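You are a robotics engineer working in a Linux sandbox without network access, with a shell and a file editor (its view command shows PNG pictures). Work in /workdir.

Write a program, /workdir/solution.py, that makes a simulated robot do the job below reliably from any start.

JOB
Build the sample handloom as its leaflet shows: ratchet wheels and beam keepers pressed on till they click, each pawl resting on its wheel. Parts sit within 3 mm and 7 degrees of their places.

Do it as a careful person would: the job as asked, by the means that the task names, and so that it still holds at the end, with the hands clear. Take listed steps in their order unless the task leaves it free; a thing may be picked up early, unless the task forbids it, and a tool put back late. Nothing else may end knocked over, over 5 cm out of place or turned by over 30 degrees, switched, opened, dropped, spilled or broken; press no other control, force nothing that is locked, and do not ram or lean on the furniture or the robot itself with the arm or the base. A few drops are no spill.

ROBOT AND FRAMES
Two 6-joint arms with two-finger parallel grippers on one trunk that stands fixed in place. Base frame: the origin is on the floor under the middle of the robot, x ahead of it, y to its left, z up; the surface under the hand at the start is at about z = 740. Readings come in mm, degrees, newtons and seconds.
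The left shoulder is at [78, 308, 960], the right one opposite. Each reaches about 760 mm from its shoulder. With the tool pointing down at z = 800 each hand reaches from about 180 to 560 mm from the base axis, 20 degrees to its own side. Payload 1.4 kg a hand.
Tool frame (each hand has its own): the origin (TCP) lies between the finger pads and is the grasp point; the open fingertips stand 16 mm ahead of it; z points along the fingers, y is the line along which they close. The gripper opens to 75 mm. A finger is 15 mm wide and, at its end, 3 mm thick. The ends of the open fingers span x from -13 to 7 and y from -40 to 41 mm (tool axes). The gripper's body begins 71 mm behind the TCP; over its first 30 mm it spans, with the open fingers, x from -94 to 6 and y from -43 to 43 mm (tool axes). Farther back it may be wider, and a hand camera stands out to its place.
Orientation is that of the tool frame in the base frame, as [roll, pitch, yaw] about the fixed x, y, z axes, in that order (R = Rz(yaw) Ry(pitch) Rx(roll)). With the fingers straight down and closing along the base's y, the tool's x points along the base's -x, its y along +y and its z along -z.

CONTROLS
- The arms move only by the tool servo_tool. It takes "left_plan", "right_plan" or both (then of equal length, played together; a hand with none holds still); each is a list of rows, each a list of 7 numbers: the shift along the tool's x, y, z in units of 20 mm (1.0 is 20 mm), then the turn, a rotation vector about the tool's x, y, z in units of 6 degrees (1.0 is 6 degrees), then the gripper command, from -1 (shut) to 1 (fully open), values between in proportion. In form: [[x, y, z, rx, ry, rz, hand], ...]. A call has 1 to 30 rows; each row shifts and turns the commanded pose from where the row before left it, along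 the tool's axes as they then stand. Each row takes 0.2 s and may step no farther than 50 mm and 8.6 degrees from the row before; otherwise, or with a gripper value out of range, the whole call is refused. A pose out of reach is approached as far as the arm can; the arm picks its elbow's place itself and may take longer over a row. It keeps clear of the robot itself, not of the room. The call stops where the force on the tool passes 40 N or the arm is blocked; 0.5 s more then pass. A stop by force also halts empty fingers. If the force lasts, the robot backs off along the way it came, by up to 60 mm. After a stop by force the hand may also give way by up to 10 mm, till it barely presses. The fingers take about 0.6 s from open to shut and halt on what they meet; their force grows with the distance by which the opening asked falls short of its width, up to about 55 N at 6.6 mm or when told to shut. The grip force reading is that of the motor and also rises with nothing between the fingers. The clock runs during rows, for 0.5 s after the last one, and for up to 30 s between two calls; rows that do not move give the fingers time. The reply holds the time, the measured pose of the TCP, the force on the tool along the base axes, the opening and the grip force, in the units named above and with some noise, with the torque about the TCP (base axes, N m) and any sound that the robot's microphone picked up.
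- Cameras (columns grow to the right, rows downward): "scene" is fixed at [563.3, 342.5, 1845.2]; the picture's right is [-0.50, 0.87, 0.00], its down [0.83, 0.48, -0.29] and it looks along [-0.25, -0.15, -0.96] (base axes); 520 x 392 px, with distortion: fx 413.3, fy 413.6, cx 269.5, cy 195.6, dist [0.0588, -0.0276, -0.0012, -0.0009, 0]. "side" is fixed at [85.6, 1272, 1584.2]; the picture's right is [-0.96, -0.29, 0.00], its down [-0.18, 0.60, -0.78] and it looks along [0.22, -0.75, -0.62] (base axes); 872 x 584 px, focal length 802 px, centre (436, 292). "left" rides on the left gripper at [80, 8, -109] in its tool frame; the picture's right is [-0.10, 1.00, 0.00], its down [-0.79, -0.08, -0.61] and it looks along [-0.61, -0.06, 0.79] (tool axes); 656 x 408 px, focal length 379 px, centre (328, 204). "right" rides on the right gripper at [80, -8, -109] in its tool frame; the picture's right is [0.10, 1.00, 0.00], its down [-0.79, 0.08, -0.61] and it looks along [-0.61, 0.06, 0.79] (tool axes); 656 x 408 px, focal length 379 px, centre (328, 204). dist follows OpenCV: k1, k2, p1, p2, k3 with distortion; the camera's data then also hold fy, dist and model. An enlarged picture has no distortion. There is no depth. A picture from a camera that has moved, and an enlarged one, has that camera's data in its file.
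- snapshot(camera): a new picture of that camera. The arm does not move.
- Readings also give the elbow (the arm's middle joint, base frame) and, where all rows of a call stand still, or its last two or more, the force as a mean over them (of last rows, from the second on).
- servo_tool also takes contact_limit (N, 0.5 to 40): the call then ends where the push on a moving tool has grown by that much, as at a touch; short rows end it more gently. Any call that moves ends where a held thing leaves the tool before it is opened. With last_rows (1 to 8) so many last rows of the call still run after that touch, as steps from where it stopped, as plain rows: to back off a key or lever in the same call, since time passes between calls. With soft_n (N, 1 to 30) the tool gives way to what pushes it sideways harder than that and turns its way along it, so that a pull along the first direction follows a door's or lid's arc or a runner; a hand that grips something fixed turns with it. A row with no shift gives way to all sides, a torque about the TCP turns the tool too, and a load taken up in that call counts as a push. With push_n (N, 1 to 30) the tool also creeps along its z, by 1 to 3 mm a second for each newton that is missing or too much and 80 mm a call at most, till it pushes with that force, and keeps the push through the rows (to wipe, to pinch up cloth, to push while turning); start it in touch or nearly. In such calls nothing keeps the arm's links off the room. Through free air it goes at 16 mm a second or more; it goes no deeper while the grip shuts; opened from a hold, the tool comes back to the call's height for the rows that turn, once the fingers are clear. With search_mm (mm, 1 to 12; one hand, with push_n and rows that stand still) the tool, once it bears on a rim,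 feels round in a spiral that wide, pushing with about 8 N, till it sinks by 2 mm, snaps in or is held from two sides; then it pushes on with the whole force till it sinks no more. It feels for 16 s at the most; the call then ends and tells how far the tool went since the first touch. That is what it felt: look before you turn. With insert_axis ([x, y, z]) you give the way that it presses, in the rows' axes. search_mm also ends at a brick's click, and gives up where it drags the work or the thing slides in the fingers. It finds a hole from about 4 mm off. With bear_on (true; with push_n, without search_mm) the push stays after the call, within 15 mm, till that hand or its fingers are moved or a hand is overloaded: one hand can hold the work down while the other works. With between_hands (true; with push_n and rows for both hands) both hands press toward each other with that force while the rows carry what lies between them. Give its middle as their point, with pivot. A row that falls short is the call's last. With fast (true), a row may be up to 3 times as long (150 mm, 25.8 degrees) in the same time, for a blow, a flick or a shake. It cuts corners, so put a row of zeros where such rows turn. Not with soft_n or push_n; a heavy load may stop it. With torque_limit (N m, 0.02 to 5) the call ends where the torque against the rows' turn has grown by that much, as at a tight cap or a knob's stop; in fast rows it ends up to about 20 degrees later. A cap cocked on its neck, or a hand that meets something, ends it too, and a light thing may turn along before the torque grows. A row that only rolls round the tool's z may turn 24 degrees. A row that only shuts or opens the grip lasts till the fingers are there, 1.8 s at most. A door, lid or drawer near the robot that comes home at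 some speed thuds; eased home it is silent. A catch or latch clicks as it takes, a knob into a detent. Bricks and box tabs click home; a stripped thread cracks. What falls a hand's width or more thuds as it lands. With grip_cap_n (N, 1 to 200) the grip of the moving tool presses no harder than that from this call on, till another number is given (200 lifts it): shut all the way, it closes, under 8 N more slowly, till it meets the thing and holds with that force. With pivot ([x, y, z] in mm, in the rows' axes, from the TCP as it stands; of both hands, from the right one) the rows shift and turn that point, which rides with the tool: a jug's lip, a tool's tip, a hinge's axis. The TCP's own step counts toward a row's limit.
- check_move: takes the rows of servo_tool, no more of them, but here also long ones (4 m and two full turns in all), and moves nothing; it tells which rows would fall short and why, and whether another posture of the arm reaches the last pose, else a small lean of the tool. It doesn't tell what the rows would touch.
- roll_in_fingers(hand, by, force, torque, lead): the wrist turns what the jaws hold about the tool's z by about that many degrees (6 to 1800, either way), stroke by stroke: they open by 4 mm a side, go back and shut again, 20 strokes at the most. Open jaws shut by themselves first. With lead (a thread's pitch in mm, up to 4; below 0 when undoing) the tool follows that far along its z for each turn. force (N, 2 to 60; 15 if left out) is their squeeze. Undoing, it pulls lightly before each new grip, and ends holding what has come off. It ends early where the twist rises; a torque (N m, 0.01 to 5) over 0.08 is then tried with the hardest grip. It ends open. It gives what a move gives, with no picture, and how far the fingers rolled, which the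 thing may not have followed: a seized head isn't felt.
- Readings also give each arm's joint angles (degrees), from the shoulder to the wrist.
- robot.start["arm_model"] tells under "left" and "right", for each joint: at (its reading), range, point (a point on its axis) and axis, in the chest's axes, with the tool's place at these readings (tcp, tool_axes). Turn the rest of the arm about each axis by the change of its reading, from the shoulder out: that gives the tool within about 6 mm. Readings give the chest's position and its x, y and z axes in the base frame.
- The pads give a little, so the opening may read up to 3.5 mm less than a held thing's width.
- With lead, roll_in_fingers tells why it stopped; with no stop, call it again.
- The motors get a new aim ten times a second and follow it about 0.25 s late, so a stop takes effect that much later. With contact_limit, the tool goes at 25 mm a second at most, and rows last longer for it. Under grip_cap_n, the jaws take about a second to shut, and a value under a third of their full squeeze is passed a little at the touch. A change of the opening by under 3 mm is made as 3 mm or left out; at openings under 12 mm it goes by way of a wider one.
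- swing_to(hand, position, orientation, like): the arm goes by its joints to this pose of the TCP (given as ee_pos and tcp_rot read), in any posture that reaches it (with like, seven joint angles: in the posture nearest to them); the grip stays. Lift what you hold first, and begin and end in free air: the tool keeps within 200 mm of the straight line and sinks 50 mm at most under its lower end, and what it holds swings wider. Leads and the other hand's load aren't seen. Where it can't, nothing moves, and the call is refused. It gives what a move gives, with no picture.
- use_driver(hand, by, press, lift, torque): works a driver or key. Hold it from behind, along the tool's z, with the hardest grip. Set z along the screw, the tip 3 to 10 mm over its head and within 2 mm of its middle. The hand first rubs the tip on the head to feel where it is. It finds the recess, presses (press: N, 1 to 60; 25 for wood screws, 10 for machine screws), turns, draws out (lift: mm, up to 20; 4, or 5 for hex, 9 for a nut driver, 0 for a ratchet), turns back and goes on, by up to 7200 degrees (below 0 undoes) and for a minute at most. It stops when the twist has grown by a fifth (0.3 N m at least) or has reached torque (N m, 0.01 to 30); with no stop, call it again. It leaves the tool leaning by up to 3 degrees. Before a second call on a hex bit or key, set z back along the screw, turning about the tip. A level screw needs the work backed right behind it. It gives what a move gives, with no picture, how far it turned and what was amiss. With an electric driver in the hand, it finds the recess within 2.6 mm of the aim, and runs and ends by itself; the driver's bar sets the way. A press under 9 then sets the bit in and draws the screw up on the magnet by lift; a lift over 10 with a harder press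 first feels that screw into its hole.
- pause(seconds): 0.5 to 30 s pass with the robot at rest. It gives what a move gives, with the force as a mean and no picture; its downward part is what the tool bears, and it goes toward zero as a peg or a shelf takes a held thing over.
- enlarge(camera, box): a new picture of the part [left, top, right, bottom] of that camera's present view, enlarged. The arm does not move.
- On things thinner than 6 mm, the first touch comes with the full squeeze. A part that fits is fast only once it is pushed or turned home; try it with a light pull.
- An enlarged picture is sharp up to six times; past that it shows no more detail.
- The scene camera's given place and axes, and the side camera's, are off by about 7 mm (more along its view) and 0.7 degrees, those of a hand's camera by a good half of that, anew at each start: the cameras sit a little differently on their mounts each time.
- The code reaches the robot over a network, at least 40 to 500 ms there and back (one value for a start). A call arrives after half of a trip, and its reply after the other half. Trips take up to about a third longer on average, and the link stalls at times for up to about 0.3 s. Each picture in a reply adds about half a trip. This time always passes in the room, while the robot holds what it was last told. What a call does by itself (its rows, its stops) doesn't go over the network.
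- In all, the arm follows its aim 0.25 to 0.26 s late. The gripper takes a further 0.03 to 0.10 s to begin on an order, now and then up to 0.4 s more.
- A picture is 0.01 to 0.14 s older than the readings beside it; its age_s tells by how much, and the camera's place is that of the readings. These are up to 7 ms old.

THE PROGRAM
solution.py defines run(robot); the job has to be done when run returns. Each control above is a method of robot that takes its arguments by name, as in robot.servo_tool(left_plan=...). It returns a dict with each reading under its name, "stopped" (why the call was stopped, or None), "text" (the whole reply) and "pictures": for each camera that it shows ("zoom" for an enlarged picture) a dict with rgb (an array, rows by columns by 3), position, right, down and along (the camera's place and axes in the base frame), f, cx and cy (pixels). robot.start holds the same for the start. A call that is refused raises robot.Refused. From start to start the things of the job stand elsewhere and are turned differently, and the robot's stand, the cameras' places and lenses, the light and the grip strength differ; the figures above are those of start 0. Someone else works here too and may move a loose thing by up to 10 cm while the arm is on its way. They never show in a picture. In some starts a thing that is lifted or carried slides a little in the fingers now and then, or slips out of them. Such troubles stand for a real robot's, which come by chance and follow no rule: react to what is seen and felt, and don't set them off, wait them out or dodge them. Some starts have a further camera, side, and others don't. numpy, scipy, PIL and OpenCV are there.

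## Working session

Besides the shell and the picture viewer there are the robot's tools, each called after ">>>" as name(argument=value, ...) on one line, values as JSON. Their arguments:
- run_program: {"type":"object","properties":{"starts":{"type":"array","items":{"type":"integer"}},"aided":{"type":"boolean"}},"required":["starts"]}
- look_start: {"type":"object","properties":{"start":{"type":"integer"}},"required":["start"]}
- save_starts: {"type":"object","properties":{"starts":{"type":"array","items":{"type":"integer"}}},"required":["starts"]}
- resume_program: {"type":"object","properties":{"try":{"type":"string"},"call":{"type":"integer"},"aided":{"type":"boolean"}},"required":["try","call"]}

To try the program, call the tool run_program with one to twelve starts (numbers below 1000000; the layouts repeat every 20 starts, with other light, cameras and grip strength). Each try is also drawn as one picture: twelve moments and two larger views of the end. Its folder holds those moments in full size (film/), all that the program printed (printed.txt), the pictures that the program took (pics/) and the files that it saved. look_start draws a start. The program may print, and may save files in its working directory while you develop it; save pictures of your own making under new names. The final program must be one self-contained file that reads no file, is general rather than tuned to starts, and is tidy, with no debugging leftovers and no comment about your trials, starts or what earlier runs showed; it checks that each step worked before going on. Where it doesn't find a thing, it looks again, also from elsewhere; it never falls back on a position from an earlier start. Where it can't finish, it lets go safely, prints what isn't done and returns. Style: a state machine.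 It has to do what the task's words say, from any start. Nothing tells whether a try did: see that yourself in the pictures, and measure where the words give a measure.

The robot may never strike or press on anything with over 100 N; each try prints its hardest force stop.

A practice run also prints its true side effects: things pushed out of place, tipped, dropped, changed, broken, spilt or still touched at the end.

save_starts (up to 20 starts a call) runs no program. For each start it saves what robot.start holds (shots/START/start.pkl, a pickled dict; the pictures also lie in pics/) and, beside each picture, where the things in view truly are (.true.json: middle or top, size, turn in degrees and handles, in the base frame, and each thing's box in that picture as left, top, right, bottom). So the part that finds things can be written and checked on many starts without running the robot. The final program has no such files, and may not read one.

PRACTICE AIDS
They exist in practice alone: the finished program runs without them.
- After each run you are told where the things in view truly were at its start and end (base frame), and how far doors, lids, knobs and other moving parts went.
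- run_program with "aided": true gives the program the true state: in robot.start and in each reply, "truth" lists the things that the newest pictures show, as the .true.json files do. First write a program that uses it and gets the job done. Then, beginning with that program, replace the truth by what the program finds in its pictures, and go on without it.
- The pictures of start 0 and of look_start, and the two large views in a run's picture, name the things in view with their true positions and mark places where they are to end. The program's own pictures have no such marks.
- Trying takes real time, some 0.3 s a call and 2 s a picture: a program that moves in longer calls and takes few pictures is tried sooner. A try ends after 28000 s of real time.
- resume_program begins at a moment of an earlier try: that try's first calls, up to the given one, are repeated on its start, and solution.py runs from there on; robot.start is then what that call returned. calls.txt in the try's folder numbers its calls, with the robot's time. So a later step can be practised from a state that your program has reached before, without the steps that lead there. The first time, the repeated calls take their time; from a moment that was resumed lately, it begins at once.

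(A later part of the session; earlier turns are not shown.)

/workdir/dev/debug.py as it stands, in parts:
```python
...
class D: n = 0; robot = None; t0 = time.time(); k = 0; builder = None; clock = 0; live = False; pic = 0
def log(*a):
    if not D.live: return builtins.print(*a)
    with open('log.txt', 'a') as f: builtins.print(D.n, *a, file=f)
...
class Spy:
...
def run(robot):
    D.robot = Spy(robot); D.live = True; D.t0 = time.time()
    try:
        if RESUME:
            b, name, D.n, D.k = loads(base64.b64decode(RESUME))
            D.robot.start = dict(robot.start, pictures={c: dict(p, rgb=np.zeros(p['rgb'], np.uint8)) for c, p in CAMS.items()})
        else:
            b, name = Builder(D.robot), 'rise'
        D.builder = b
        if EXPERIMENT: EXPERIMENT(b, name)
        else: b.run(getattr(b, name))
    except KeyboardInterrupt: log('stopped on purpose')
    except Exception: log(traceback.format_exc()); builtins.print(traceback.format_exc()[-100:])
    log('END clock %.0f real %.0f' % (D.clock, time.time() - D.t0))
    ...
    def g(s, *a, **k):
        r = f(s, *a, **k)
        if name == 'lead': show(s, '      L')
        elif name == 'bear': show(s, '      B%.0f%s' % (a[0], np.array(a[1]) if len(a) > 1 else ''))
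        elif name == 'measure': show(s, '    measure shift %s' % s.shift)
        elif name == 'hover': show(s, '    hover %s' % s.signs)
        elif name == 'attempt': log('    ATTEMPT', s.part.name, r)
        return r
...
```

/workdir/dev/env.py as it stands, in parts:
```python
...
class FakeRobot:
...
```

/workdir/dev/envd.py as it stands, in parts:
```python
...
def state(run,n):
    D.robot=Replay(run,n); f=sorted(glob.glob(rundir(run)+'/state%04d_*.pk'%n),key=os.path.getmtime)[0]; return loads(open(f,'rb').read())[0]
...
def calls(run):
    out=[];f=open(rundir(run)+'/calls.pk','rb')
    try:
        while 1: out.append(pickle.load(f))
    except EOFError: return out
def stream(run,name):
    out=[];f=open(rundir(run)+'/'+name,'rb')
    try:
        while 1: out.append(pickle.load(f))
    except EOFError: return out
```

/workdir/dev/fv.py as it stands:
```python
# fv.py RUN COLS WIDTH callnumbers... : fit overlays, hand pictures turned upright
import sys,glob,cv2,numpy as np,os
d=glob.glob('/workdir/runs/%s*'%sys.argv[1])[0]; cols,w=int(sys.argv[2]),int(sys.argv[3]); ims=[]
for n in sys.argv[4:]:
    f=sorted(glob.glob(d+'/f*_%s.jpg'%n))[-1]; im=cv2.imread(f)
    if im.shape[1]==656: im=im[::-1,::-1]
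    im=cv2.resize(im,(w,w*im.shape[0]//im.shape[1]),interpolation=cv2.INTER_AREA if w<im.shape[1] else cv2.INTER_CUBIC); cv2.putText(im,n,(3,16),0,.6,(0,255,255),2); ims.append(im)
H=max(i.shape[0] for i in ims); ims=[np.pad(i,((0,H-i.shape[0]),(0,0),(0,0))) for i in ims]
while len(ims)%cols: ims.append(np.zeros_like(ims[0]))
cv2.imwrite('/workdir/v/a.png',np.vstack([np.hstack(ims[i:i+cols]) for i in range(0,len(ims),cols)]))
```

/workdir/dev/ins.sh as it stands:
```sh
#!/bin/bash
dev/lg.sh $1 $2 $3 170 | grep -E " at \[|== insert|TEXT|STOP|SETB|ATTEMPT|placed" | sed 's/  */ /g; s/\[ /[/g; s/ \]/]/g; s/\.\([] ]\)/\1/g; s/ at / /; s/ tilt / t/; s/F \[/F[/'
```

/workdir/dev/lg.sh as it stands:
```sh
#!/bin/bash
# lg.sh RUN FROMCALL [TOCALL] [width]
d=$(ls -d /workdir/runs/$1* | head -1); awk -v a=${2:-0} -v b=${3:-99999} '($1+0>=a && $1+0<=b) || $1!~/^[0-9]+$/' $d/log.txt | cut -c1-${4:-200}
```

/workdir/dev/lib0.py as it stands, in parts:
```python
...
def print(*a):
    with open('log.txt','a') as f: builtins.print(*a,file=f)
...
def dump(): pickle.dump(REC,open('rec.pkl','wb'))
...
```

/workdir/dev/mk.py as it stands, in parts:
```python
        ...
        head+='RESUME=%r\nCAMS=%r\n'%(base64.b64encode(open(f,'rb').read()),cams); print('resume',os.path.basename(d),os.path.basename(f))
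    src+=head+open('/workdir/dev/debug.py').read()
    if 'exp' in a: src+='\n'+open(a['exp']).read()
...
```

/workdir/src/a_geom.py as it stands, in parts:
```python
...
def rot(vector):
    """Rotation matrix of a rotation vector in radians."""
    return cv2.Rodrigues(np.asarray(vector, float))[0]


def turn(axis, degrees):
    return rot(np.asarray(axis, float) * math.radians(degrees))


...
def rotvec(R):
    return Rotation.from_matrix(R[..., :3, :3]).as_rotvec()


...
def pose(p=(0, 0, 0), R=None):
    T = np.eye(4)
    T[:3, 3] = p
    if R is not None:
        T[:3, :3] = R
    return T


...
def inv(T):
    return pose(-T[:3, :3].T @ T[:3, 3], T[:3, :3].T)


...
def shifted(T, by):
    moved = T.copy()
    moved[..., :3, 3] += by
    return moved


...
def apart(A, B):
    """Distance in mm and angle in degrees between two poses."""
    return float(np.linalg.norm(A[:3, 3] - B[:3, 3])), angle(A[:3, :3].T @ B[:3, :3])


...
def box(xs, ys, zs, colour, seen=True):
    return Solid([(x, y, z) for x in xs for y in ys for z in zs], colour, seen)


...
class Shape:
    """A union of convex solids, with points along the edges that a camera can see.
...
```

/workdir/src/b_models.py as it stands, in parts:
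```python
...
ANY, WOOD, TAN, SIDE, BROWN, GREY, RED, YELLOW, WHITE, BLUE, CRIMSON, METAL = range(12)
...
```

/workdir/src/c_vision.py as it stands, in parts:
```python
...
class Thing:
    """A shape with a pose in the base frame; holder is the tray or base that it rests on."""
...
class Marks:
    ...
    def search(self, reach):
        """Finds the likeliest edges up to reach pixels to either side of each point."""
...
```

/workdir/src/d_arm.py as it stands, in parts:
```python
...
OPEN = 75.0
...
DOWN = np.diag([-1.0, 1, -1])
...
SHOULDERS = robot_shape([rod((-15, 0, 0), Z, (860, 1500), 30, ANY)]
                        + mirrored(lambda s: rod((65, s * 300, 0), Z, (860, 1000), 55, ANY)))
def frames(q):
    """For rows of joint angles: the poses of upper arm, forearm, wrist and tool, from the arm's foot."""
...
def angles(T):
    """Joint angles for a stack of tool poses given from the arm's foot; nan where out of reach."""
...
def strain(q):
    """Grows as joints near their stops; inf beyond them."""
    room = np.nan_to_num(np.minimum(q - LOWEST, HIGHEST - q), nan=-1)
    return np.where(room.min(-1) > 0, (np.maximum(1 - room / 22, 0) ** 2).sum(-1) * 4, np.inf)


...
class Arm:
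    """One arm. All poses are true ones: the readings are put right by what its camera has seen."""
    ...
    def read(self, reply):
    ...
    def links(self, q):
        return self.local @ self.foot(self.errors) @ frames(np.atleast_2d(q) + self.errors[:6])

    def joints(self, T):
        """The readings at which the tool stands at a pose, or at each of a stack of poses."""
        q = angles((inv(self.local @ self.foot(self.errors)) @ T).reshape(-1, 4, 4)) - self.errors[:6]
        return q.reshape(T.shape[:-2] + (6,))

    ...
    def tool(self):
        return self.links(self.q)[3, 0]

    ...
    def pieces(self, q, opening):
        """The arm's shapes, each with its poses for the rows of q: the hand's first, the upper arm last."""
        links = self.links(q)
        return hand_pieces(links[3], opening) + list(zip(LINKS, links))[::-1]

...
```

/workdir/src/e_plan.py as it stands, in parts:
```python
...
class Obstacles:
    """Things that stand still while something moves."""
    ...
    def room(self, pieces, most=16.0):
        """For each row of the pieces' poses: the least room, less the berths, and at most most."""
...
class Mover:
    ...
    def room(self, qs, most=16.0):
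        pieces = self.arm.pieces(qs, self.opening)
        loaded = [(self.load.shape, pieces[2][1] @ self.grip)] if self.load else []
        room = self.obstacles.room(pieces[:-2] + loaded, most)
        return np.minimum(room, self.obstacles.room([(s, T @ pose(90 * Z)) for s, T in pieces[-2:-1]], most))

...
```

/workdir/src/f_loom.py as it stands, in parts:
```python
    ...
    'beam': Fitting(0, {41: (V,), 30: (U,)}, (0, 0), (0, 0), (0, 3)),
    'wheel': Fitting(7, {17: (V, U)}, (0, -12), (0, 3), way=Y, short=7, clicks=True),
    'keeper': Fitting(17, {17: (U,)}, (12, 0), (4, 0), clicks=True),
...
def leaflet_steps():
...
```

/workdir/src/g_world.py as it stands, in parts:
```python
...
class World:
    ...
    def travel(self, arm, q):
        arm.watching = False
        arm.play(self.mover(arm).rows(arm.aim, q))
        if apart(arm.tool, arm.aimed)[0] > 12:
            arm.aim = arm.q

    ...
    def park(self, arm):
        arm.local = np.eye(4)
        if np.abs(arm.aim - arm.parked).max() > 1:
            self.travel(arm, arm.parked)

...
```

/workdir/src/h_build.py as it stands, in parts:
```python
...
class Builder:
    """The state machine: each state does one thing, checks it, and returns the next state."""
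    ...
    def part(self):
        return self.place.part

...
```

View /workdir/runs/019_start0/film.png

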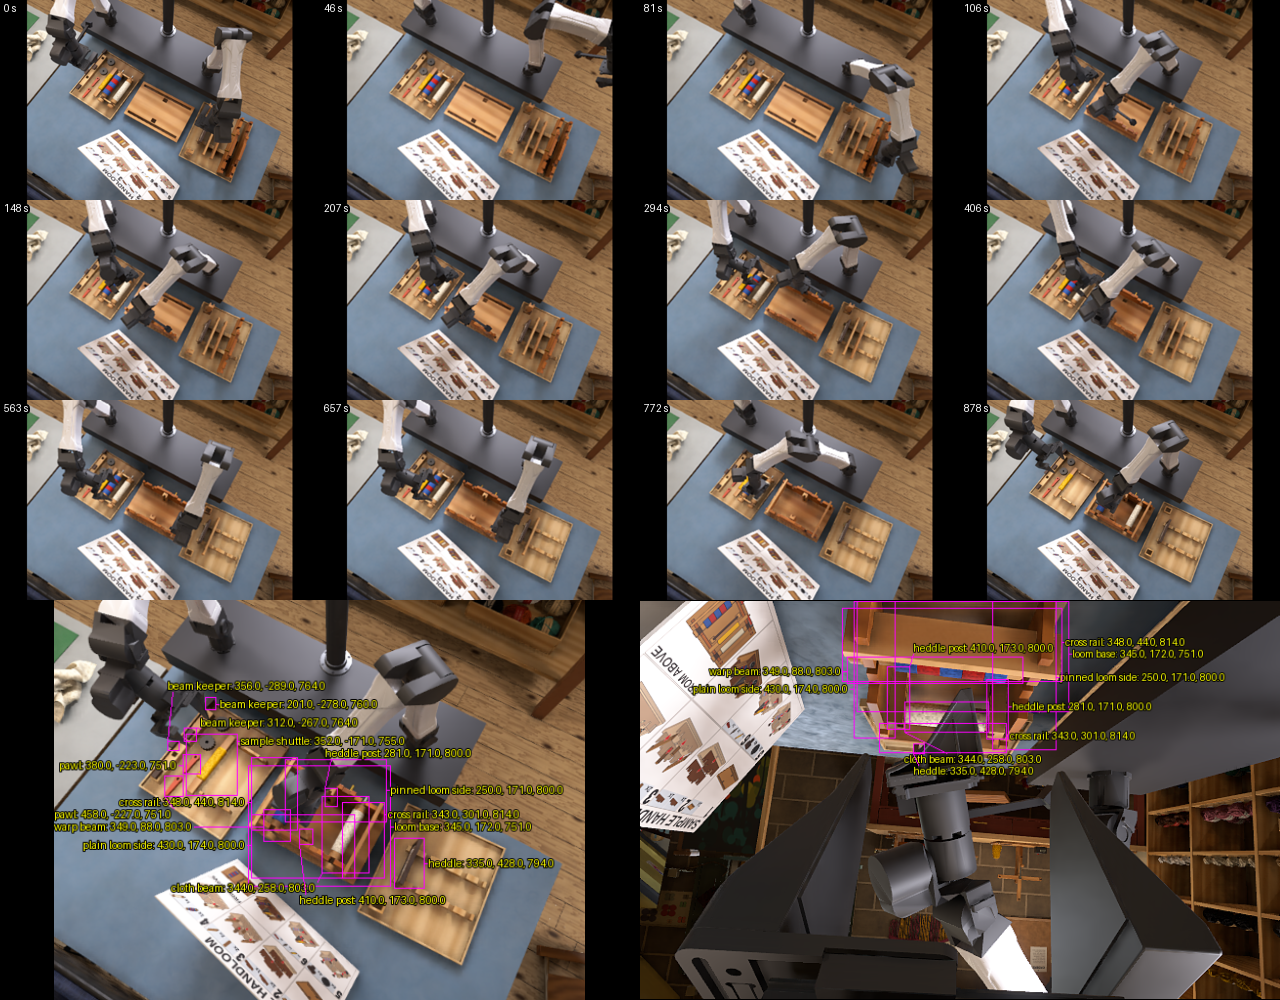

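```bash
cd /workdir && grep -h "STOPPED" runs/*/log.txt | cut -c1-420 | sort | uniq | head -20; grep -h "TEXT" runs/*/log.txt | grep -v stopped | cut -c1-300 | sed 's/^[0-9]* *//' | sed -E 's/[0-9]+(\.[0-9]+)?/N/g' | sort | uniq -c | sort -rn | head
```

```text
190    STOPPED stopped in row 1 (left hand): the force on the tool passed its limit at 46 N (the readings are from after the stop); the commanded pose is now the measured one
216    STOPPED stopped in row 7 (left hand): the arm was blocked; the commanded pose is now the measured one
640    STOPPED stopped in row 1 (left hand): the held thing left the tool; the commanded pose is now the measured one
```

```bash
cd /workdir && grep -l "blocked" runs/*/log.txt runs/*/printed.txt runs/*/calls.txt; tail -5 runs/019_start0/calls.txt | cut -c1-300; cat runs/019_start0/printed.txt | cut -c1-400 | head -40
```

```text
runs/018_start15/log.txt
runs/018_start15/printed.txt
723 876.2 s servo_tool
724 877.9 s servo_tool
725 878.0 s snapshot
726 878.1 s enlarge
727 878.2 s enlarge
ring the {self.part.name} to its place')
<run_path>.Setback: no way to bring the wheel to its place
```

```bash
cd /workdir && dev/ins.sh 018_start15 205 217; cat > dev/t.py <<'EOF'
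exec(open('dev/envd.py').read())
J=stream('018_start15','joints.pk'); C={c[0]:c for c in calls('018_start15')}
for j in J[-6:]:
    T=frames(np.array([j[2][-1],j[3]]))[3]; print(j[0],len(j[2]),j[2][-1]-j[3],apart(*T),j[4])
print(C[216][2], C[216][3]['text'])
# largest offsets ever survived
for run in ('019_start0','019_start3','019_start13','019_start15','019_start4','019_start10'):
    J=stream(run,'joints.pk'); o=sorted([(apart(*frames(np.array([j[2][-1],j[3]]))[3]),j[0]) for j in J if np.isfinite(j[3]).all()])[-3:]; print(run,o)
EOF
python3 dev/t.py 2>&1 | cut -c1-900
```

```text
205 B2[0 4] [0.3 4 13.8] t[-6 -0.5 -0.1] F[0.2 2.5 0.2] 
206 L [0.2 2.4 12.3] t[-0.5 -0.8 -0] F[1.3 -1 1.3] 
207 L [0.3 2.2 11.5] t[-0.3 -0.8 -0.1] F[1.9 1.4 3.6] 
208 L [0.4 2.3 11] t[-0.3 -0.8 -0.1] F[1.5 -1.1 9.8] 
209 B2[-1.5 -0] [-1.5 1.8 11.8] t[-0.1 -0.5 0] F[0.1 -1.9 0.4] 
210 B2[-2.8 -0] [-2.7 2 12.2] t[-0.2 -0.4 0] F[4.6 0.6 0.6] 
211 B2[-4 -0] [-3.5 2.1 12.1] t[-0.2 -0.4 0] F[7.9 -0.2 2.1] 
212 L [-0.6 2.3 11.7] t[-0.1 -0.7 -0.1] F[0.1 -2 3.1] 
213 L [0.9 2.1 11.1] t[-0.1 -0.7 -0.3] F[-1.6 -3.2 9.2] 
214 B2[0 1.5] [-0.1 2.5 12.3] t[-5.8 -0.6 0] F[1.2 -3.9 0.5] 
215 B2[0 4] [0.2 4.1 12.8] t[-5.8 -0.5 -0.2] F[-0.1 2.4 0.5] 
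216 STOPPED stopped in row 7 (left hand): the arm was blocked; the commanded pose is now the measured one
216 TEXT ['stops so far: 1', 'stopped in row 7 (left hand): the arm was blocked; the commanded pose is now the measured one'] {'stopped': 'stopped in row 7 (left hand)
216 SETBACK the left arm was stopped: stopped in row 7 (left hand): the arm was blocked; the commanded pose is now the measured one
210 3 [ 0.9  0.2  0.7  0.2  3.4 -0.4] (15.4981838525813, 3.5928813987614037) [ 0.4 -4.6  0.6]
211 2 [ 1.2  0.1  0.7  0.5  5.3 -0.4] (22.26837532121955, 5.4981011244680555) [-0.6 -7.9  2.1]
212 10 [-0.1  0.4  0.7 -1.1  0.7  0.1] (4.516989294374664, 0.6699442544880516) [-2.   0.   3.1]
213 3 [-0.3  1.3  1.3 -2.7  0.7  0.6] (10.29250762873185, 0.6933034980144965) [-3.1  1.8  9.2]
214 6 [ 0.2  0.4 -0.2 -2.6 -0.2 -0.7] (11.913840252405622, 2.5752936359716956) [-4.  -1.   0.5]
215 7 [ 0.3 -0.4 -0.8 -6.8  0.1 -1.5] (36.08946698452949, 8.316021690831082) [2.4 0.  0.5]
{'left_plan': [[-0.0089735111628662, 0.1826495363210711, -0.03811357502108379, -0.11987685143956223, 0.002283593364557993, 0.047547026664180175, -1.0], [-0.00852106841287199, 0.1830205064456493, -0.03800571948888205, -0.11989979438121112, 0.0025580578374525915, 0.04742793880033247, -1.0], [-0.008066493702605194, 0.1833885938929541, -0.03789449015680475, -0.1199219327160861, 0.0028326132073317827, 0.04730907119123958, -1.0], [-0.0076098169997029785, 0.18375375836049557, -0.03777989763927394, -0.1199432668261476, 0.0031072536092474176, 0.047190423763014216, -1.0], [-0.007151068591501897, 0.1841159598524456, -0.0376619528883765, -0.11996379713851892, 0.00338197318777775, 0.047071996399317716, -1.0], [-0.006690279080458339, 0.18447515868413972, -0.03754066719336606, -0.1199835241251746, 0.003656766097842313, 0.046953788941330066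, -1.0], [-0.0062274793795522145, 0.18483131548676113, -0.037416
left_ee_pos: [334.9, 265.8, 852.0]
left_tcp_rot: [-174.9, 13.3, 88.6]
left_contact_force: [-0.1, -0.7, -0.3]
left_moment: [0.11, 0.06, -0.01]
left_opening: 12.0
left_grip_force: 51.6
left_joint angles: [7.7, 12.1, 0.0, 120.2, 51.3, 76.2, -84.7]
left_elbow: [134.9, 290.0, 1218.1]
right_ee_pos: [404.3, -61.8, 866.8]
right_tcp_rot: [174.3, 54.8, -79.2]
right_contact_force: [-1.8, 0.1, -0.3]
right_moment: [0.0, 0.0, 0.02]
right_opening: 75.0
right_grip_force: 0.2
right_joint angles: [19.3, 35.0, 0.0, 93.2, 49.6, 35.0, -83.3]
right_elbow: [221.9, -243.0, 1176.1]
left joints allow a turn about the tool's z of: [30.0, -210.0]
chest position: [0.1, 0.1, 959.9]
chest axes: [[1.0, 0.0, 0.0], [0.0, 1.0, 0.0], [0.0, 0.0, 1.0]]
stops so far: 1
stopped in row 7 (left hand): the arm was blocked; the commanded pose is now the measured one
019_start0 [((32.201809861587286, 6.761928462364217), 96), ((32.552024572216474, 6.589050300222172), 74), ((34.36142967468461, 7.48742716042757), 124)]
019_start3 [((24.111553510229783, 5.242356353230982), 422), ((25.060218962485607, 5.347853456556589), 423), ((27.404760927550036, 5.900623145993158), 424)]
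019_start13 [((36.3489035867058, 7.358307696650132), 116), ((36.57518197825719, 7.667205594573421), 523), ((39.17588706300737, 8.086001244523413), 497)]
019_start15 [((33.842386042804755, 7.129922829595633), 291), ((34.89049918451852, 7.182009631288193), 80), ((36.3552416736089, 7.6925291314759), 292)]
019_start4 [((35.48997297348911, 6.993859261222305), 470), ((36.61528251296429, 7.117555215678848), 471), ((39.83301419116349, 7.8244796934824095), 472)]
019_start10 [((28.0909193087943, 5.585334511135716), 120), ((30.889025972298437, 6.257270623435159), 121), ((33.774174844398544, 6.931428529604558), 122)]
```

```bash
cd /workdir && python3 - <<'EOF'
import re
s=open('dev/debug.py').read()
s=s.replace("""        else:
            b, name = Builder(D.robot), 'rise'""","""            for old, new in zip(sum(b.steps, []), sum(leaflet_steps(), [])): old.fitting, old.T = new.fitting, new.T
            if getattr(b, 'insertion', None) and b.place: b.insertion.fitting = b.place.fitting
        else:
            b, name = Builder(D.robot), 'rise'""")
open('dev/debug.py','w').write(s)
s=open('src/f_loom.py').read()
s=s.replace("way=Y, short=7, clicks=True","way=Y, short=9, clicks=True")
open('src/f_loom.py','w').write(s)
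EOF
ls runs/019_start0/state07*; python3 dev/mk.py resume=019_start0:727_plan "stop=name=='release'"
```

```text
runs/019_start0/state0721_release.pk
runs/019_start0/state0724_check.pk
runs/019_start0/state0727_choose.pk
runs/019_start0/state0727_plan.pk
resume 019_start0 state0727_plan.pk
1887 lines
```

>>> resume_program(try="019_start0", call=727, aided=true)

```text
start 0: the program ran to its end; ended at 900 s after 18 calls; force stops 0; side effects: none; picture: runs/020_start0/film.png
truly, at the start (base frame, mm): loom base middle [345.0, 172.0, 751.0], turned -89.0 degrees; pinned loom side middle [328.0, 560.0, 801.0], turned 3.0 degrees; cross rail middle [330.0, 512.0, 771.0], turned 3.0 degrees; cloth beam middle [358.0, -59.0, 772.0], turned -93.0 degrees; pawl middle [380.0, -223.0, 751.0], turned -3.0 degrees; heddle post middle [215.0, 397.0, 804.0], turned -87.0 degrees; plain loom side middle [325.0, 614.0, 801.0], turned 3.0 degrees; cross rail middle [333.0, 470.0, 771.0], turned 3.0 degrees; warp beam middle [355.0, -123.0, 772.0], turned -93.0 degrees; pawl middle [458.0, -227.0, 751.0], turned -3.0 degrees; heddle post middle [459.0, 411.0, 804.0], turned -87.0 degrees; heddle middle [335.0, 428.0, 794.0], turned 3.0 degrees; sample shuttle middle [352.0, -171.0, 755.0], turned -93.0 degrees; beam keeper middle [201.0, -278.0, 760.0], turned 171.0 degrees; beam keeper middle [312.0, -267.0, 764.0], turned -3.0 degrees; beam keeper middle [356.0, -289.0, 765.0], turned -3.0 degrees
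truly, at the end (base frame, mm): loom base middle [345.0, 172.0, 751.0], turned -89.0 degrees; pinned loom side middle [250.0, 171.0, 800.0], turned -89.0 degrees; cross rail middle [343.0, 301.0, 814.0], turned 1.0 degrees; cloth beam middle [344.0, 258.0, 803.0], turned -89.0 degrees; pawl middle [380.0, -223.0, 751.0], turned -3.0 degrees; heddle post middle [410.0, 173.0, 800.0], turned -89.0 degrees; plain loom side middle [430.0, 174.0, 800.0], turned -89.0 degrees; cross rail middle [348.0, 44.0, 814.0], turned 1.0 degrees; warp beam middle [349.0, 88.0, 803.0], turned -89.0 degrees; pawl middle [458.0, -227.0, 751.0], turned -3.0 degrees; heddle post middle [281.0, 171.0, 800.0], turned 91.0 degrees; heddle middle [335.0, 428.0, 794.0], turned 3.0 degrees; sample shuttle middle [352.0, -171.0, 755.0], turned -93.0 degrees; beam keeper middle [201.0, -278.0, 760.0], turned 171.0 degrees; beam keeper middle [312.0, -267.0, 764.0], turned -3.0 degrees; beam keeper middle [356.0, -289.0, 764.0], turned -3.0 degrees
ise Setback(f'the fingers missed the {part.name}')
<run_path>.Setback: the fingers missed the wheel
```

```bash
cd /workdir && dev/lg.sh 020 0 9999 260 | head -30; ls runs/020_start0/*.jpg
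```

```text
727 == plan wheel clock 0 real 0
727 == spot wheel clock 0 real 2
731    fit 95 sc 82 cam [-3.6  0.   1. ] 0.6 | wheel 0.36/163 [ 1.7 -0.2 -0.5] 3.1 | fittings tray 0.89/159 [1.5 0.7 0. ] 0.2 | base 0.63/46  | rail 1.00/18  0.2s
733    fit 96 sc 85 cam [ 0.6  0.5 -0.3] 0.1 | wheel 0.37/161 [-0.2  0.4 -0.4] 0.2 | fittings tray 0.86/159 [-0. -0.  0.] 0.1 | base 0.59/46  | rail 1.00/20  0.2s
733 == grasp wheel clock 890 real 10
735    TEXT ["right hand out of reach, approached as far as the arm can: row 1 (row 1: the arm would meet the robot's body; short by 9.0 mm and 0.0 degrees)"] {'stopped': None}
736    TEXT ["right hand out of reach, approached as far as the arm can: row 1 (row 1: the arm would meet the robot's body; short by 10.0 mm and 0.0 degrees)"] {'stopped': None}
737    TEXT ["right hand out of reach, approached as far as the arm can: row 1 (row 1: the arm would meet the robot's body; short by 10.0 mm and 0.0 degrees)"] {'stopped': None}
738    TEXT ["right hand out of reach, approached as far as the arm can: row 1 (row 1: the arm would meet the robot's body; short by 10.0 mm and 0.0 degrees)"] {'stopped': None}
739    TEXT ["right hand out of reach, approached as far as the arm can: row 1 (row 1: the arm would meet the robot's body; short by 10.0 mm and 0.0 degrees)"] {'stopped': None}
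740    TEXT ["right hand out of reach, approached as far as the arm can: row 1 (row 1: the arm would meet the robot's body; short by 6.0 mm and 0.0 degrees)"] {'stopped': None}
741    TEXT ["right hand out of reach, approached as far as the arm can: row 1 (row 1: the arm would meet the robot's body; short by 11.0 mm and 0.0 degrees)"] {'stopped': None}
742    TEXT ["right hand out of reach, approached as far as the arm can: row 1 (row 1: the arm would meet the robot's body; short by 11.0 mm and 0.0 degrees)"] {'stopped': None}
743    TEXT ["right hand out of reach, approached as far as the arm can: row 1 (row 1: the arm would meet the robot's body; short by 11.0 mm and 0.0 degrees)"] {'stopped': None}
744    TEXT ["right hand out of reach, approached as far as the arm can: row 1 (row 1: the arm would meet the robot's body; short by 11.0 mm and 0.0 degrees)"] {'stopped': None}
745    SETBACK the fingers missed the wheel
745 Traceback (most recent call last):
  File "solution.py", line 1861, in run
    else: b.run(getattr(b, name))
          ~~~~~^^^^^^^^^^^^^^^^^^
  File "solution.py", line 1606, in run
    state = state()
  File "solution.py", line 1843, in state
    try: return f(s, *a, **k)
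                ~^^^^^^^^^^^^
  File "solution.py", line 1681, in grasp
    raise Setback(f'the fingers missed the {part.name}')
<run_path>.Setback: the fingers missed the wheel

745 END clock 900 real 16
runs/020_start0/f0095_731.jpg
runs/020_start0/f0096_733.jpg
```

```bash
cd /workdir && python3 dev/fv.py 020 2 656 731 733; cat > dev/t.py <<'EOF'
exec(open('dev/envd.py').read())
C=calls('020')
for c in C[5:12]: print(c[0],c[3]['right_ee_pos'],c[3]['right_tcp_rot'],c[3]['right_joint angles'],c[3]['right_elbow'])
b=state('020',733); w=b.world; a=b.legs[0].arm; print(b.part.T[:3,3],b.legs[0].tool.round(2),[l.ending for l in b.legs],a.errors, a.tool[:3,3])
q=a.joints(b.part.T@b.legs[0].tool); print(q)
for s,T in a.pieces(q[None],54): print(Obstacles([w.trunk]).room([(s,T)],60.), Obstacles([w.things[2]]).room([(s,T)],60.))
print(a.links(q)[:,0,:3,3])
EOF
python3 dev/t.py; grep -h "out of reach" runs/01[5-9]*/log.txt | cut -c1-200 | head
```

```text
Traceback (most recent call last):
  File "/workdir/dev/t.py", line 3, in <module>
    for c in C[5:12]: print(c[0],c[3]['right_ee_pos'],c[3]['right_tcp_rot'],c[3]['right_joint angles'],c[3]['right_elbow'])
                                 ~~~~^^^^^^^^^^^^^^^^
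KeyError: 'right_ee_pos'
```

View /workdir/v/a.png

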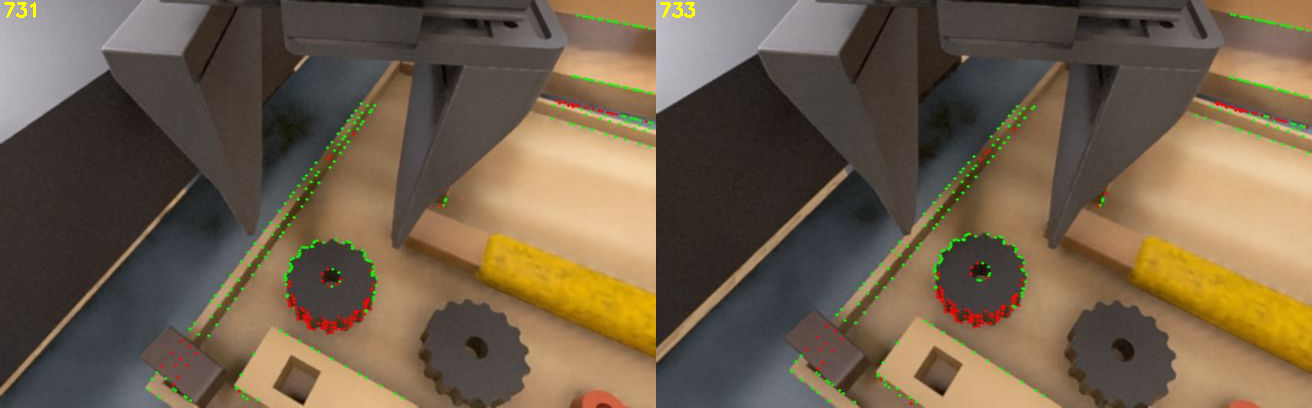

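```bash
cd /workdir && cat > dev/t.py <<'EOF'
exec(open('dev/envd.py').read())
C=calls('020')
for c in C[4:12]:
    if 'right_ee_pos' in c[3]: print(c[0],c[3]['right_ee_pos'],c[3]['right_tcp_rot'],c[3]['right_joint angles'],c[3]['right_elbow'])
b=state('020',733); w=b.world; a=b.legs[0].arm; print(b.part.T[:3,3],b.legs[0].tool.round(2),[l.ending for l in b.legs],a.errors, a.tool[:3,3])
q=a.joints(b.part.T@b.legs[0].tool); print(q)
for s,T in a.pieces(q[None],54): print(Obstacles([w.trunk]).room([(s,T)],60.), Obstacles([w.things[2]]).room([(s,T)],60.))
print(a.links(q)[:,0,:3,3])
EOF
python3 dev/t.py; grep -h "out of reach" runs/0[01]*/log.txt runs/0[01]*/printed.txt | cut -c1-200 | head; grep -n "check_move" dev/*.py | head
```

```text
732 [232.8, -228.5, 809.7] [176.9, -0.8, -71.8] [35.3, 1.5, 0.0, 146.1, 35.5, 89.8, -73.0] [82.0, -283.8, 1223.9]
734 [232.9, -228.5, 809.7] [177.0, -0.8, -71.8] [35.3, 1.5, 0.0, 146.1, 35.5, 89.9, -72.9] [82.0, -283.8, 1223.9]
735 [232.9, -228.5, 809.7] [177.0, -0.8, -71.8] [35.3, 1.5, 0.0, 146.1, 35.5, 89.9, -72.9] [82.0, -283.8, 1223.9]
736 [232.9, -228.5, 809.7] [176.9, -0.8, -71.8] [35.3, 1.5, 0.0, 146.1, 35.5, 89.9, -72.9] [82.0, -283.8, 1223.9]
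737 [232.9, -228.5, 809.7] [176.9, -0.8, -71.8] [35.3, 1.5, 0.0, 146.1, 35.5, 89.9, -72.9] [82.0, -283.8, 1223.9]
738 [232.9, -228.5, 809.7] [176.9, -0.8, -71.8] [35.3, 1.5, 0.0, 146.1, 35.5, 89.9, -72.9] [82.0, -283.8, 1223.9]
739 [232.9, -228.5, 809.7] [176.9, -0.8, -71.8] [35.3, 1.5, 0.0, 146.1, 35.5, 89.9, -72.9] [82.0, -283.8, 1223.9]
[ 251.7 -204.1  752.1] [[ 0.4 -0.9  0.   0. ]
 [-0.9 -0.4  0.   0. ]
 [ 0.   0.  -1.  12. ]
 [ 0.   0.   0.   1. ]] ['pass', 'place'] [ 0.4  0.1 -1.6 -1.7 -0.1  3.8  4.  10.2 -7.  -0.1 -0.8] [ 252.  -204.7  810.4]
[ 35.6  12.  149.8  21.4   0.   72.4]
[60.] [60.]
[2.] [39.]
[8.2] [45.2]
[22.] [59.3]
[31.5] [46.8]
[60.] [16.]
[60.] [-53.3]
[[  77.5 -277.7  956.3]
 [ 121.9 -245.6 1214.5]
 [ 234.7 -163.4 1004.4]
 [ 251.7 -204.1  764.1]]
dev/e1.py:19:    t=time.time(); r=robot.check_move(left_plan=[[-20,0,0,0,0,0,1]]); print(r,time.time()-t)
```

View /workdir/start0/pics/000_side.png

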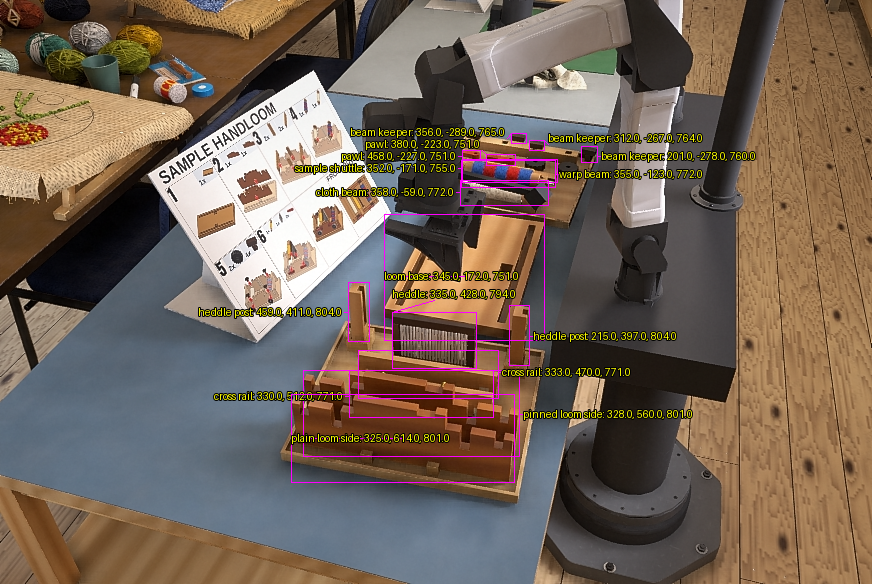

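```bash
cd /workdir && cat > dev/x3.py <<'EOF'
def rows_of(arm,poses):
    P=np.array([frames(arm.aim[None])[3,0]]+list(poses)); st=np.linalg.inv(P[:-1])@P[1:]
    return np.column_stack([st[:,:3,3]/20,np.degrees(rotvec(st))/6,np.full(len(st),2*arm.asked/OPEN-1)]).tolist()
def EXPERIMENT(b,name):
    w=b.world; rng=np.random.default_rng(0); out=[]; R=w.robot
    L,Rt=w.arms
    for a in w.arms: w.travel(a,np.r_[a.q[0],a.parked[1:5],a.q[5]]); w.park(a)
    for a in w.arms:
        w.travel(a,np.array([0,10,100,70,0,0.]))
        n=0
        while n<130:
            Rm=rot(np.r_[rng.normal(size=2)*.4,0])@turn(Z,rng.uniform(-120,120))@DOWN
            p=np.array([350,a.side*rng.uniform(-100,560),rng.uniform(750,900)])
            Ts=np.array([inv(a.nominal)@pose(p-(8*k,0,0),Rm) for k in range(26)]); qs=angles(Ts)
            ok=np.isfinite(strain(qs))
            if not ok[:14].all(): continue
            n+=1
            way=frames(np.linspace(a.aim,qs[0],5)[1:-1])[3]
            r=R.check_move(**{a.name+'_plan':rows_of(a,list(way)+list(Ts))})
            out.append((a.name,Ts,r['text'],a.asked))
            if n<4: log(r)
        w.park(a)
    pickle.dump(out,open('guard.pk','wb'))
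    # hand to hand
    out=[]
    for trial in range(4):
        q=[np.array([-35,25,115,10,-40,0.]),np.array([-40,30,110,20,-60,60.]),np.array([-40,20,110,50,0,-60.]),np.array([-30,20,120,-10,-70,90.])][trial]
        w.park(Rt); w.travel(L,q); w.travel(Rt,np.array([-20,10,100,70,0,0.]))
        tcp=(L.nominal@frames(L.aim[None])[3,0]); n=0
        for _ in range(20000):
            Rm=Rotation.random(random_state=rng.integers(1e9)).as_matrix(); p=tcp[:3,3]+rng.normal(size=3)*20
            Ts=np.array([inv(Rt.nominal)@pose(p,Rm)@pose(-(150-6*k)*Z) for k in range(26)]); qs=angles(Ts)
            if not np.isfinite(strain(qs)).all(): continue
            n+=1
            way=frames(np.linspace(Rt.aim,qs[0],5)[1:-1])[3]
            r=R.check_move(right_plan=rows_of(Rt,list(way)+list(Ts)))
            out.append((L.aim.copy(),Ts,r['text']))
            if n>=25: break
    pickle.dump(out,open('guard2.pk','wb'))
EOF
python3 dev/mk.py exp=dev/x3.py
```

```text
1925 lines
```

>>> run_program(starts=[0])

```text
start 0: the program ran to its end; ended at 82 s after 379 calls; force stops 0; side effects: none; picture: runs/021_start0/film.png
truly, at the start (base frame, mm): loom base middle [345.0, 172.0, 751.0], turned -89.0 degrees; pinned loom side middle [328.0, 560.0, 801.0], turned 3.0 degrees; cross rail middle [330.0, 512.0, 771.0], turned 3.0 degrees; cloth beam middle [358.0, -59.0, 772.0], turned -93.0 degrees; pawl middle [380.0, -223.0, 751.0], turned -3.0 degrees; heddle post middle [215.0, 397.0, 804.0], turned -87.0 degrees; plain loom side middle [325.0, 614.0, 801.0], turned 3.0 degrees; cross rail middle [333.0, 470.0, 771.0], turned 3.0 degrees; warp beam middle [355.0, -123.0, 772.0], turned -93.0 degrees; pawl middle [458.0, -227.0, 751.0], turned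 -3.0 degrees; heddle post middle [459.0, 411.0, 804.0], turned -87.0 degrees; heddle middle [335.0, 428.0, 794.0], turned 3.0 degrees; sample shuttle middle [352.0, -171.0, 755.0], turned -93.0 degrees; beam keeper middle [201.0, -278.0, 760.0], turned 171.0 degrees; beam keeper middle [312.0, -267.0, 764.0], turned -3.0 degrees; beam keeper middle [356.0, -289.0, 765.0], turned -3.0 degrees
truly, at the end (base frame, mm): loom base middle [345.0, 172.0, 751.0], turned -89.0 degrees; pinned loom side middle [328.0, 560.0, 801.0], turned 3.0 degrees; cross rail middle [330.0, 512.0, 771.0], turned 3.0 degrees; cloth beam middle [358.0, -59.0, 772.0], turned -93.0 degrees; pawl middle [380.0, -223.0, 751.0], turned -3.0 degrees; heddle post middle [215.0, 397.0, 804.0], turned -87.0 degrees; plain loom side middle [325.0, 614.0, 801.0], turned 3.0 degrees; cross rail middle [333.0, 470.0, 771.0], turned 3.0 degrees; warp beam middle [355.0, -123.0, 772.0], turned -93.0 degrees; pawl middle [458.0, -227.0, 751.0], turned -3.0 degrees; heddle post middle [459.0, 411.0, 804.0], turned -87.0 degrees; heddle middle [335.0, 428.0, 794.0], turned 3.0 degrees; sample shuttle middle [352.0, -171.0, 755.0], turned -93.0 degrees; beam keeper middle [201.0, -278.0, 760.0], turned 171.0 degrees; beam keeper middle [312.0, -267.0, 764.0], turned -3.0 degrees; beam keeper middle [356.0, -289.0, 765.0], turned -3.0 degrees
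```

```bash
cd /workdir && grep -v "== " runs/021_start0/log.txt | cut -c1-700 | head -4; cat > dev/t.py <<'EOF'
import pickle,re,collections
for f in('guard.pk','guard2.pk'):
    G=pickle.load(open('runs/021_start0/'+f,'rb'))
    c=collections.Counter(re.sub(r'[\d.]+','N',g[2])[:200] for g in G)
    for k,v in c.most_common(8): print(v,repr(k))
    print()
EOF
python3 dev/t.py
```

```text
6 {'stopped': None, 'text': "left hand would fall short: row 24, 25, 26, 27, 28, 29 (row 24: the arm would meet the robot's body; short by 3.0 mm and 0.0 degrees; no clear posture reaches the last pose from here)", 'left hand would fall short': "row 24, 25, 26, 27, 28, 29 (row 24: the arm would meet the robot's body; short by 3.0 mm and 0.0 degrees; no clear posture reaches the last pose from here)", 'pictures': {}}
7 {'stopped': None, 'text': "left hand would fall short: row 23, 24, 25, 26, 27, 28, 29 (row 23: the arm would meet the robot's body; short by 4.0 mm and 0.0 degrees; no clear posture reaches the last pose from here)", 'left hand would fall short': "row 23, 24, 25, 26, 27, 28, 29 (row 23: the arm would meet the robot's body; short by 4.0 mm and 0.0 degrees; no clear posture reaches the last pose from here)", 'pictures': {}}
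8 {'stopped': None, 'text': "left hand would fall short: row 19, 20, 21, 22, 23, 24, 25, 26, 27, 28, 29 (row 19: the arm would meet the robot's body; short by 9.0 mm and 0.0 degrees; no clear posture reaches the last pose from here)", 'left hand would fall short': "row 19, 20, 21, 22, 23, 24, 25, 26, 27, 28, 29 (row 19: the arm would meet the robot's body; short by 9.0 mm and 0.0 degrees; no clear posture reaches the last pose from here)", 'pictures': {}}
138 {'stopped': None, 'text': "right hand would fall short: row 18, 19, 20, 21, 22, 23, 24, 25, 26, 27, 28, 29 (row 18: the arm would meet the robot's body; short by 10.0 mm and 0.0 degrees; no clear posture reaches the last pose from here)", 'right hand would fall short': "row 18, 19, 20, 21, 22, 23, 24, 25, 26, 27, 28, 29 (row 18: the arm would meet the robot's body; short by 10.0 mm and 0.0 degrees; no clear posture reaches the last pose from here)", 'pictures': {}}
49 'every row is in reach'
18 "left hand would fall short: row N, N, N, N, N, N, N (row N: the arm would meet the robot's body; short by N mm and N degrees; no clear posture reaches the last pose from here)"
14 "left hand would fall short: row N, N, N, N, N, N (row N: the arm would meet the robot's body; short by N mm and N degrees; no clear posture reaches the last pose from here)"
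14 "right hand would fall short: row N, N, N, N, N, N, N (row N: the arm would meet the robot's body; short by N mm and N degrees; no clear posture reaches the last pose from here)"
12 "right hand would fall short: row N, N, N, N, N, N (row N: the arm would meet the robot's body; short by N mm and N degrees; no clear posture reaches the last pose from here)"
11 "left hand would fall short: row N, N, N, N, N, N, N, N (row N: the arm would meet the robot's body; short by N mm and N degrees; no clear posture reaches the last pose from here)"
9 "left hand would fall short: row N, N, N, N, N, N, N, N, N (row N: the arm would meet the robot's body; short by N mm and N degrees; no clear posture reaches the last pose from here)"
8 "right hand would fall short: row N, N, N, N, N, N, N, N, N, N, N (row N: the arm would meet the robot's body; short by N mm and N degrees; no clear posture reaches the last pose from here)"

63 'every row is in reach'
9 'right hand would fall short: row N, N, N, N, N, N, N, N, N, N, N, N, N, N, N, N, N, N, N, N, N, N, N, N, N, N (row N: the arm would meet the other arm; short by N mm and N degrees; no clear posture re'
7 'right hand would fall short: row N, N, N, N, N, N, N, N, N, N, N, N, N, N, N, N, N, N, N, N, N, N, N, N, N, N, N (row N: the arm would meet the other arm; short by N mm and N degrees; no clear posture'
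5 "right hand would fall short: row N, N, N, N, N, N, N, N, N, N, N, N, N, N, N, N, N, N, N, N, N, N, N, N, N, N (row N: the arm would meet the robot's body; short by N mm and N degrees; another posture "
3 'right hand would fall short: row N, N, N, N, N, N, N, N, N, N, N, N, N, N, N, N, N (row N: the arm would meet the other arm; short by N mm and N degrees; no clear posture reaches the last pose from he'
2 'right hand would fall short: row N, N, N, N, N, N, N, N, N, N, N, N, N, N, N, N, N, N, N, N, N, N, N, N, N, N, N (row N: the arm would meet the other arm; short by N mm and N degrees; another posture '
1 "right hand would fall short: row N, N, N, N, N, N, N, N, N, N (row N: the arm would meet the robot's body; short by N mm and N degrees; no clear posture reaches the last pose from here; it does with t"
1 "right hand would fall short: row N, N, N, N, N, N, N, N, N, N, N, N, N, N, N, N, N, N, N, N, N (row N: the arm would meet the robot's body; short by N mm and N degrees; another posture of the arm reac"
```

```bash
cd /workdir && cat > dev/t.py <<'EOF'
exec(open('dev/env.py').read())
np.set_printoptions(precision=0,suppress=True,linewidth=200)
G=pickle.load(open('runs/021_start0/guard.pk','rb')); R=FakeRobot(0); A={n:Arm(R,n) for n in('left','right')}
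tr=Obstacles([Thing('t',Shape([box((-70,160),(-440,440),(810,860),ANY)],spacing=8),pose())]); Obstacles.NEAR=90
sh=Obstacles([Thing('s',SHOULDERS,pose())])
rows=[]
for n,Ts,t,op in G:
    m=re.search(r'\(row (\d+): ([^;]*); short by ([\d.]+)',t); a=A[n]
    if m and 'body' in m[2] and int(m[1])>4:
        k=int(m[1])-4; T=shifted(Ts[k],float(m[3])*X); hit=1
    elif not m: T=Ts[-1]; hit=0
    else: continue
    q=angles(T[None]); P=a.pieces(q,op)
    rows.append([hit,*[tr.room([p],80.)[0]+p[0].berth for p in P[:5]],sh.room(P[:5],80.)[0],*(a.nominal@T)[:3,3],*q[0]])
rows=np.array(rows); h=rows[rows[:,0]==1]; h=h[np.argsort(h[:,1:6].min(1))]
print(len(h)); print(h[::4]); f=rows[rows[:,0]==0]; print(f[np.argsort(f[:,1:6].min(1))][:12])
EOF
python3 dev/t.py
```

```text
205
[[   1.   80.    6.   18.  -15.   48.   74.  248.   47.  766.   68.   38.  106.   21.  -17.   -2.]
 [   1.   80.   80.   83.  -11.   68.   43.  307. -452.  775.  -19.   14.  156.  -25.  -17.   21.]
 [   1.   60.   72.   68.   -9.   88.   33.  233. -274.  754.   23.   37.  127.   42.  -24.  -38.]
 [   1.   24.   26.   27.   -8.   77.  -33.  188. -314.  762.   17.   21.  149.   25.  -23.  -19.]
 [   1.    7.   57.    8.   -6.   35.    9.  270.  142.  807.  -66.   14.  168.  -44.   39.  -38.]
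 [   1.   38.   -4.   28.   20.   88.  -15.  177.  425.  838.   22.   -6.  148.   37.   34.   34.]
 [   1.   29.   80.   54.   -3.   80.   74.  278.  -77.  796.   54.   27.  117.   45.  -30. -104.]
 [   1.   80.   59.   62.   -2.   86.   56.  300.  228.  778.  -13.    6.  154.   -2.    5.   42.]
 [   1.    3.   80.   21.   -2.   80.   74.  227.  -18.  793.  -56.   20.  132.   -2.  -15.   -6.]
 [   1.   -1.   79.   16.   24.   86.    2.  252.  214.  837.  -49.  -22.  165.    8.   23.  -34.]
 [   1.   -1.   58.   28.   55.   88.   61.  199. -456.  813.  -72.   33.  121.   54.   24.  -25.]
 [   1.   75.   -0.   17.   33.   82.    0.  246.  297.  868.   43.  -32.  168.   24.  -38.   54.]
 [   1.   13.   53.   25.    1.   88.  -50.  220.  201.  840.  -18.  -33.  165.   17.  -19.  -12.]
 [   1.    1.   46.   10.    7.   88.  -43.  217.  243.  814.  -15.  -23.  163.   19.  -10.  -18.]
 [   1.   51.    2.   55.   83.   88.   20.  199.  286.  860.   10.   19.  127.   67.   -4.   36.]
 [   1.   80.    2.   18.   40.   55.   74.  236.   18.  806.   69.   50.   78.   64.  -16.    2.]
 [   1.   52.    2.   21.   49.   88.   42.  211.   29.  837.  -53.    4.  139.   20.    1.   94.]
 [   1.   57.    2.   35.   61.   88.   52.  195. -101.  887.   75.   16.  116.   60.  -32.  -13.]
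 [   1.   60.    2.   62.   86.   88.   -2.  192. -131.  890.   75.  -12.  141.   39.  -26.   16.]
 [   1.   59.    3.   28.   56.   88.   40.  237. -165.  853.   59.  -16.  154.   22.  -17.   52.]
 [   1.   80.    3.   19.   12.   79.   24.  240.  270.  793.   -2.  -12.  163.   16.    6.   76.]
 [   1.    3.   16.   69.   86.   88.   20.  166. -146.  882.   38.  -18.  144.   44.   11.  -35.]
 [   1.    3.   64.   56.   78.   88.   18.  205.  320.  868.  -13.   -7.  141.   57.    5.  -59.]
 [   1.    3.   80.   17.   42.   69.    4.  217. -349.  792.  -37.   18.  140.   35.   16.  -14.]
 [   1.    3.   67.   48.   48.   88.    5.  205.  234.  872.  -33.  -51.  161.   42.   -5.  -58.]
 [   1.   21.    3.    7.   26.   88.   46.  193.   98.  813.  -46.   -5.  154.   11.   -3.   57.]
 [   1.   80.    3.   22.   45.   82.   74.  219.   -2.  776.   57.   34.  110.   35.   21.   43.]
 [   1.   51.    4.   27.   52.   88.   74.  197.   99.  844.  -35.   -4.  147.   25.  -17.   68.]
 [   1.   80.    4.   22.   35.   54.   74.  237. -100.  758.   54.   21.  137.   13.    1.   39.]
 [   1.   77.    4.   28.   50.   88.    9.  220.  271.  837.  -11.  -22.  155.   45.   15.  109.]
 [   1.   67.    4.   32.   68.   88.   52.  206. -402.  802.  -20.   28.  126.   63.   -1.  107.]
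 [   1.   23.    4.   30.   56.   88.   39.  185.   47.  834.  -59.   12.  125.   40.    7.   73.]
 [   1.    4.   64.   38.   60.   88.   28.  207.  230.  862.   -2.   -5.  141.   62.  -37. -107.]
 [   1.    4.   80.   51.   72.   88.   50.  207.   94.  852.  -52.    7.  126.   42.  -12.  -29.]
 [   1.   51.    4.   17.   19.   86.   57.  196.   40.  770.  -50.   29.  124.   33.   -8.   84.]
 [   1.   71.    5.   18.   37.   54.   77.  173. -537.  755.  -37.   34.  136.   23.  -31.  103.]
 [   1.   60.    5.   37.   58.   88.   45.  207.  216.  832.    1.   18.  135.   54.  -18.   59.]
 [   1.    5.   36.   73.   86.   88.    1.  168.  403.  878.   33.  -22.  145.   64.   -4. -111.]
 [   1.   73.    5.   43.   66.   88.   66.  208.  -94.  838.   50.   20.  117.   51.   15.   34.]
 [   1.    5.   50.   75.   86.   88.    2.  187. -244.  886.    6.  -32.  149.   56.    2.  -57.]
 [   1.    5.   54.   23.   45.   88.   20.  206. -229.  800.    5.   22.  135.   58.    7. -115.]
 [   1.   49.    5.   46.   57.   88.   76.  199.  143.  836.  -36.   26.  117.   67.   -0.   79.]
 [   1.   37.    6.   41.   66.   88.   34.  199. -370.  831.  -19.   12.  133.   56.    6.   61.]
 [   1.    6.   43.   38.   62.   88.   26.  194. -398.  853.  -40.   19.  123.   63.    7.   14.]
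 [   1.   75.    7.   26.   49.   88.   41.  208. -405.  799.  -13.   16.  139.   47.   -9.   97.]
 [   1.   24.    7.   11.    8.   66.   54.  178.  -21.  761.   61.   48.   95.   57.   -0.  -48.]
 [   1.    8.   57.   53.   79.   88.  -11.  196. -354.  898.  -68.  -53.  160.   54.   26.  -53.]
 [   1.    9.   64.   39.   51.   88.   42.  205. -329.  780.   -3.   32.  129.   56.  -22.  -82.]
 [   1.   31.   11.   40.   54.   88.   73.  197.  123.  809.  -20.   35.  126.   46.  -38.   33.]
 [   1.   44.   13.   61.   57.   88.    1.  180. -354.  888.  -47.  -25.  146.   68.   31.  103.]
 [   1.   16.   53.   83.   86.   88.    2.  186. -356.  894.  -44.  -29.  146.   60.    3.  -63.]
 [   1.   32.   70.   38.   61.   88.  -16.  234.  312.  839.  -27.    4.  144.   39.   33.    2.]]
[[   0.   70.   80.   66.  -11.   88.   37.  150.  558.  803.   57.   11.  140.   12.   27.   14.]
 [   0.   -3.   60.    4.   12.   66.    7.  150.  535.  819.   53.  -10.  168.  -12.   10.  -75.]
 [   0.   61.   -3.   23.   38.   88.   35.  150. -485.  854.  -79.  -23.  155.   34.   33.   94.]
 [   0.    8.   -1.    5.   -2.   60.  -27.  150.  421.  764.   13.   29.  148.   21.   35.   -5.]
 [   0.   -2.   80.   15.   39.   85.   65.  150.  487.  805.   58.   16.  131.   43.   -4.  -54.]
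 [   0.   24.   60.   31.   -0.   56.   15.  150. -548.  772.  -66.    7.  165.  -28.  -18.  -47.]
 [   0.    0.   26.   69.   86.   88.  -15.  150.   31.  889.  -74.   22.  100.   73.   19.   76.]
 [   0.    1.   24.   68.   86.   88.   30.  150. -122.  891.   62.  -37.  153.   42.  -14.  -88.]
 [   0.    2.   24.   10.   23.   80.   31.  150. -462.  815.  -48.    5.  142.   37.  -25.  -49.]
 [   0.    2.   15.   41.   53.   88.   63.  150.  -42.  861.  -64.   28.  101.   47.  -31.  -19.]
 [   0.    2.   16.   35.   55.   88.   -5.  150. -363.  873.  -43.    4.  136.   64.   -1.  -23.]
 [   0.    3.   68.   18.   37.   78.   79.  150.  512.  821.   45.   20.  129.   50.   16.  -84.]]
```

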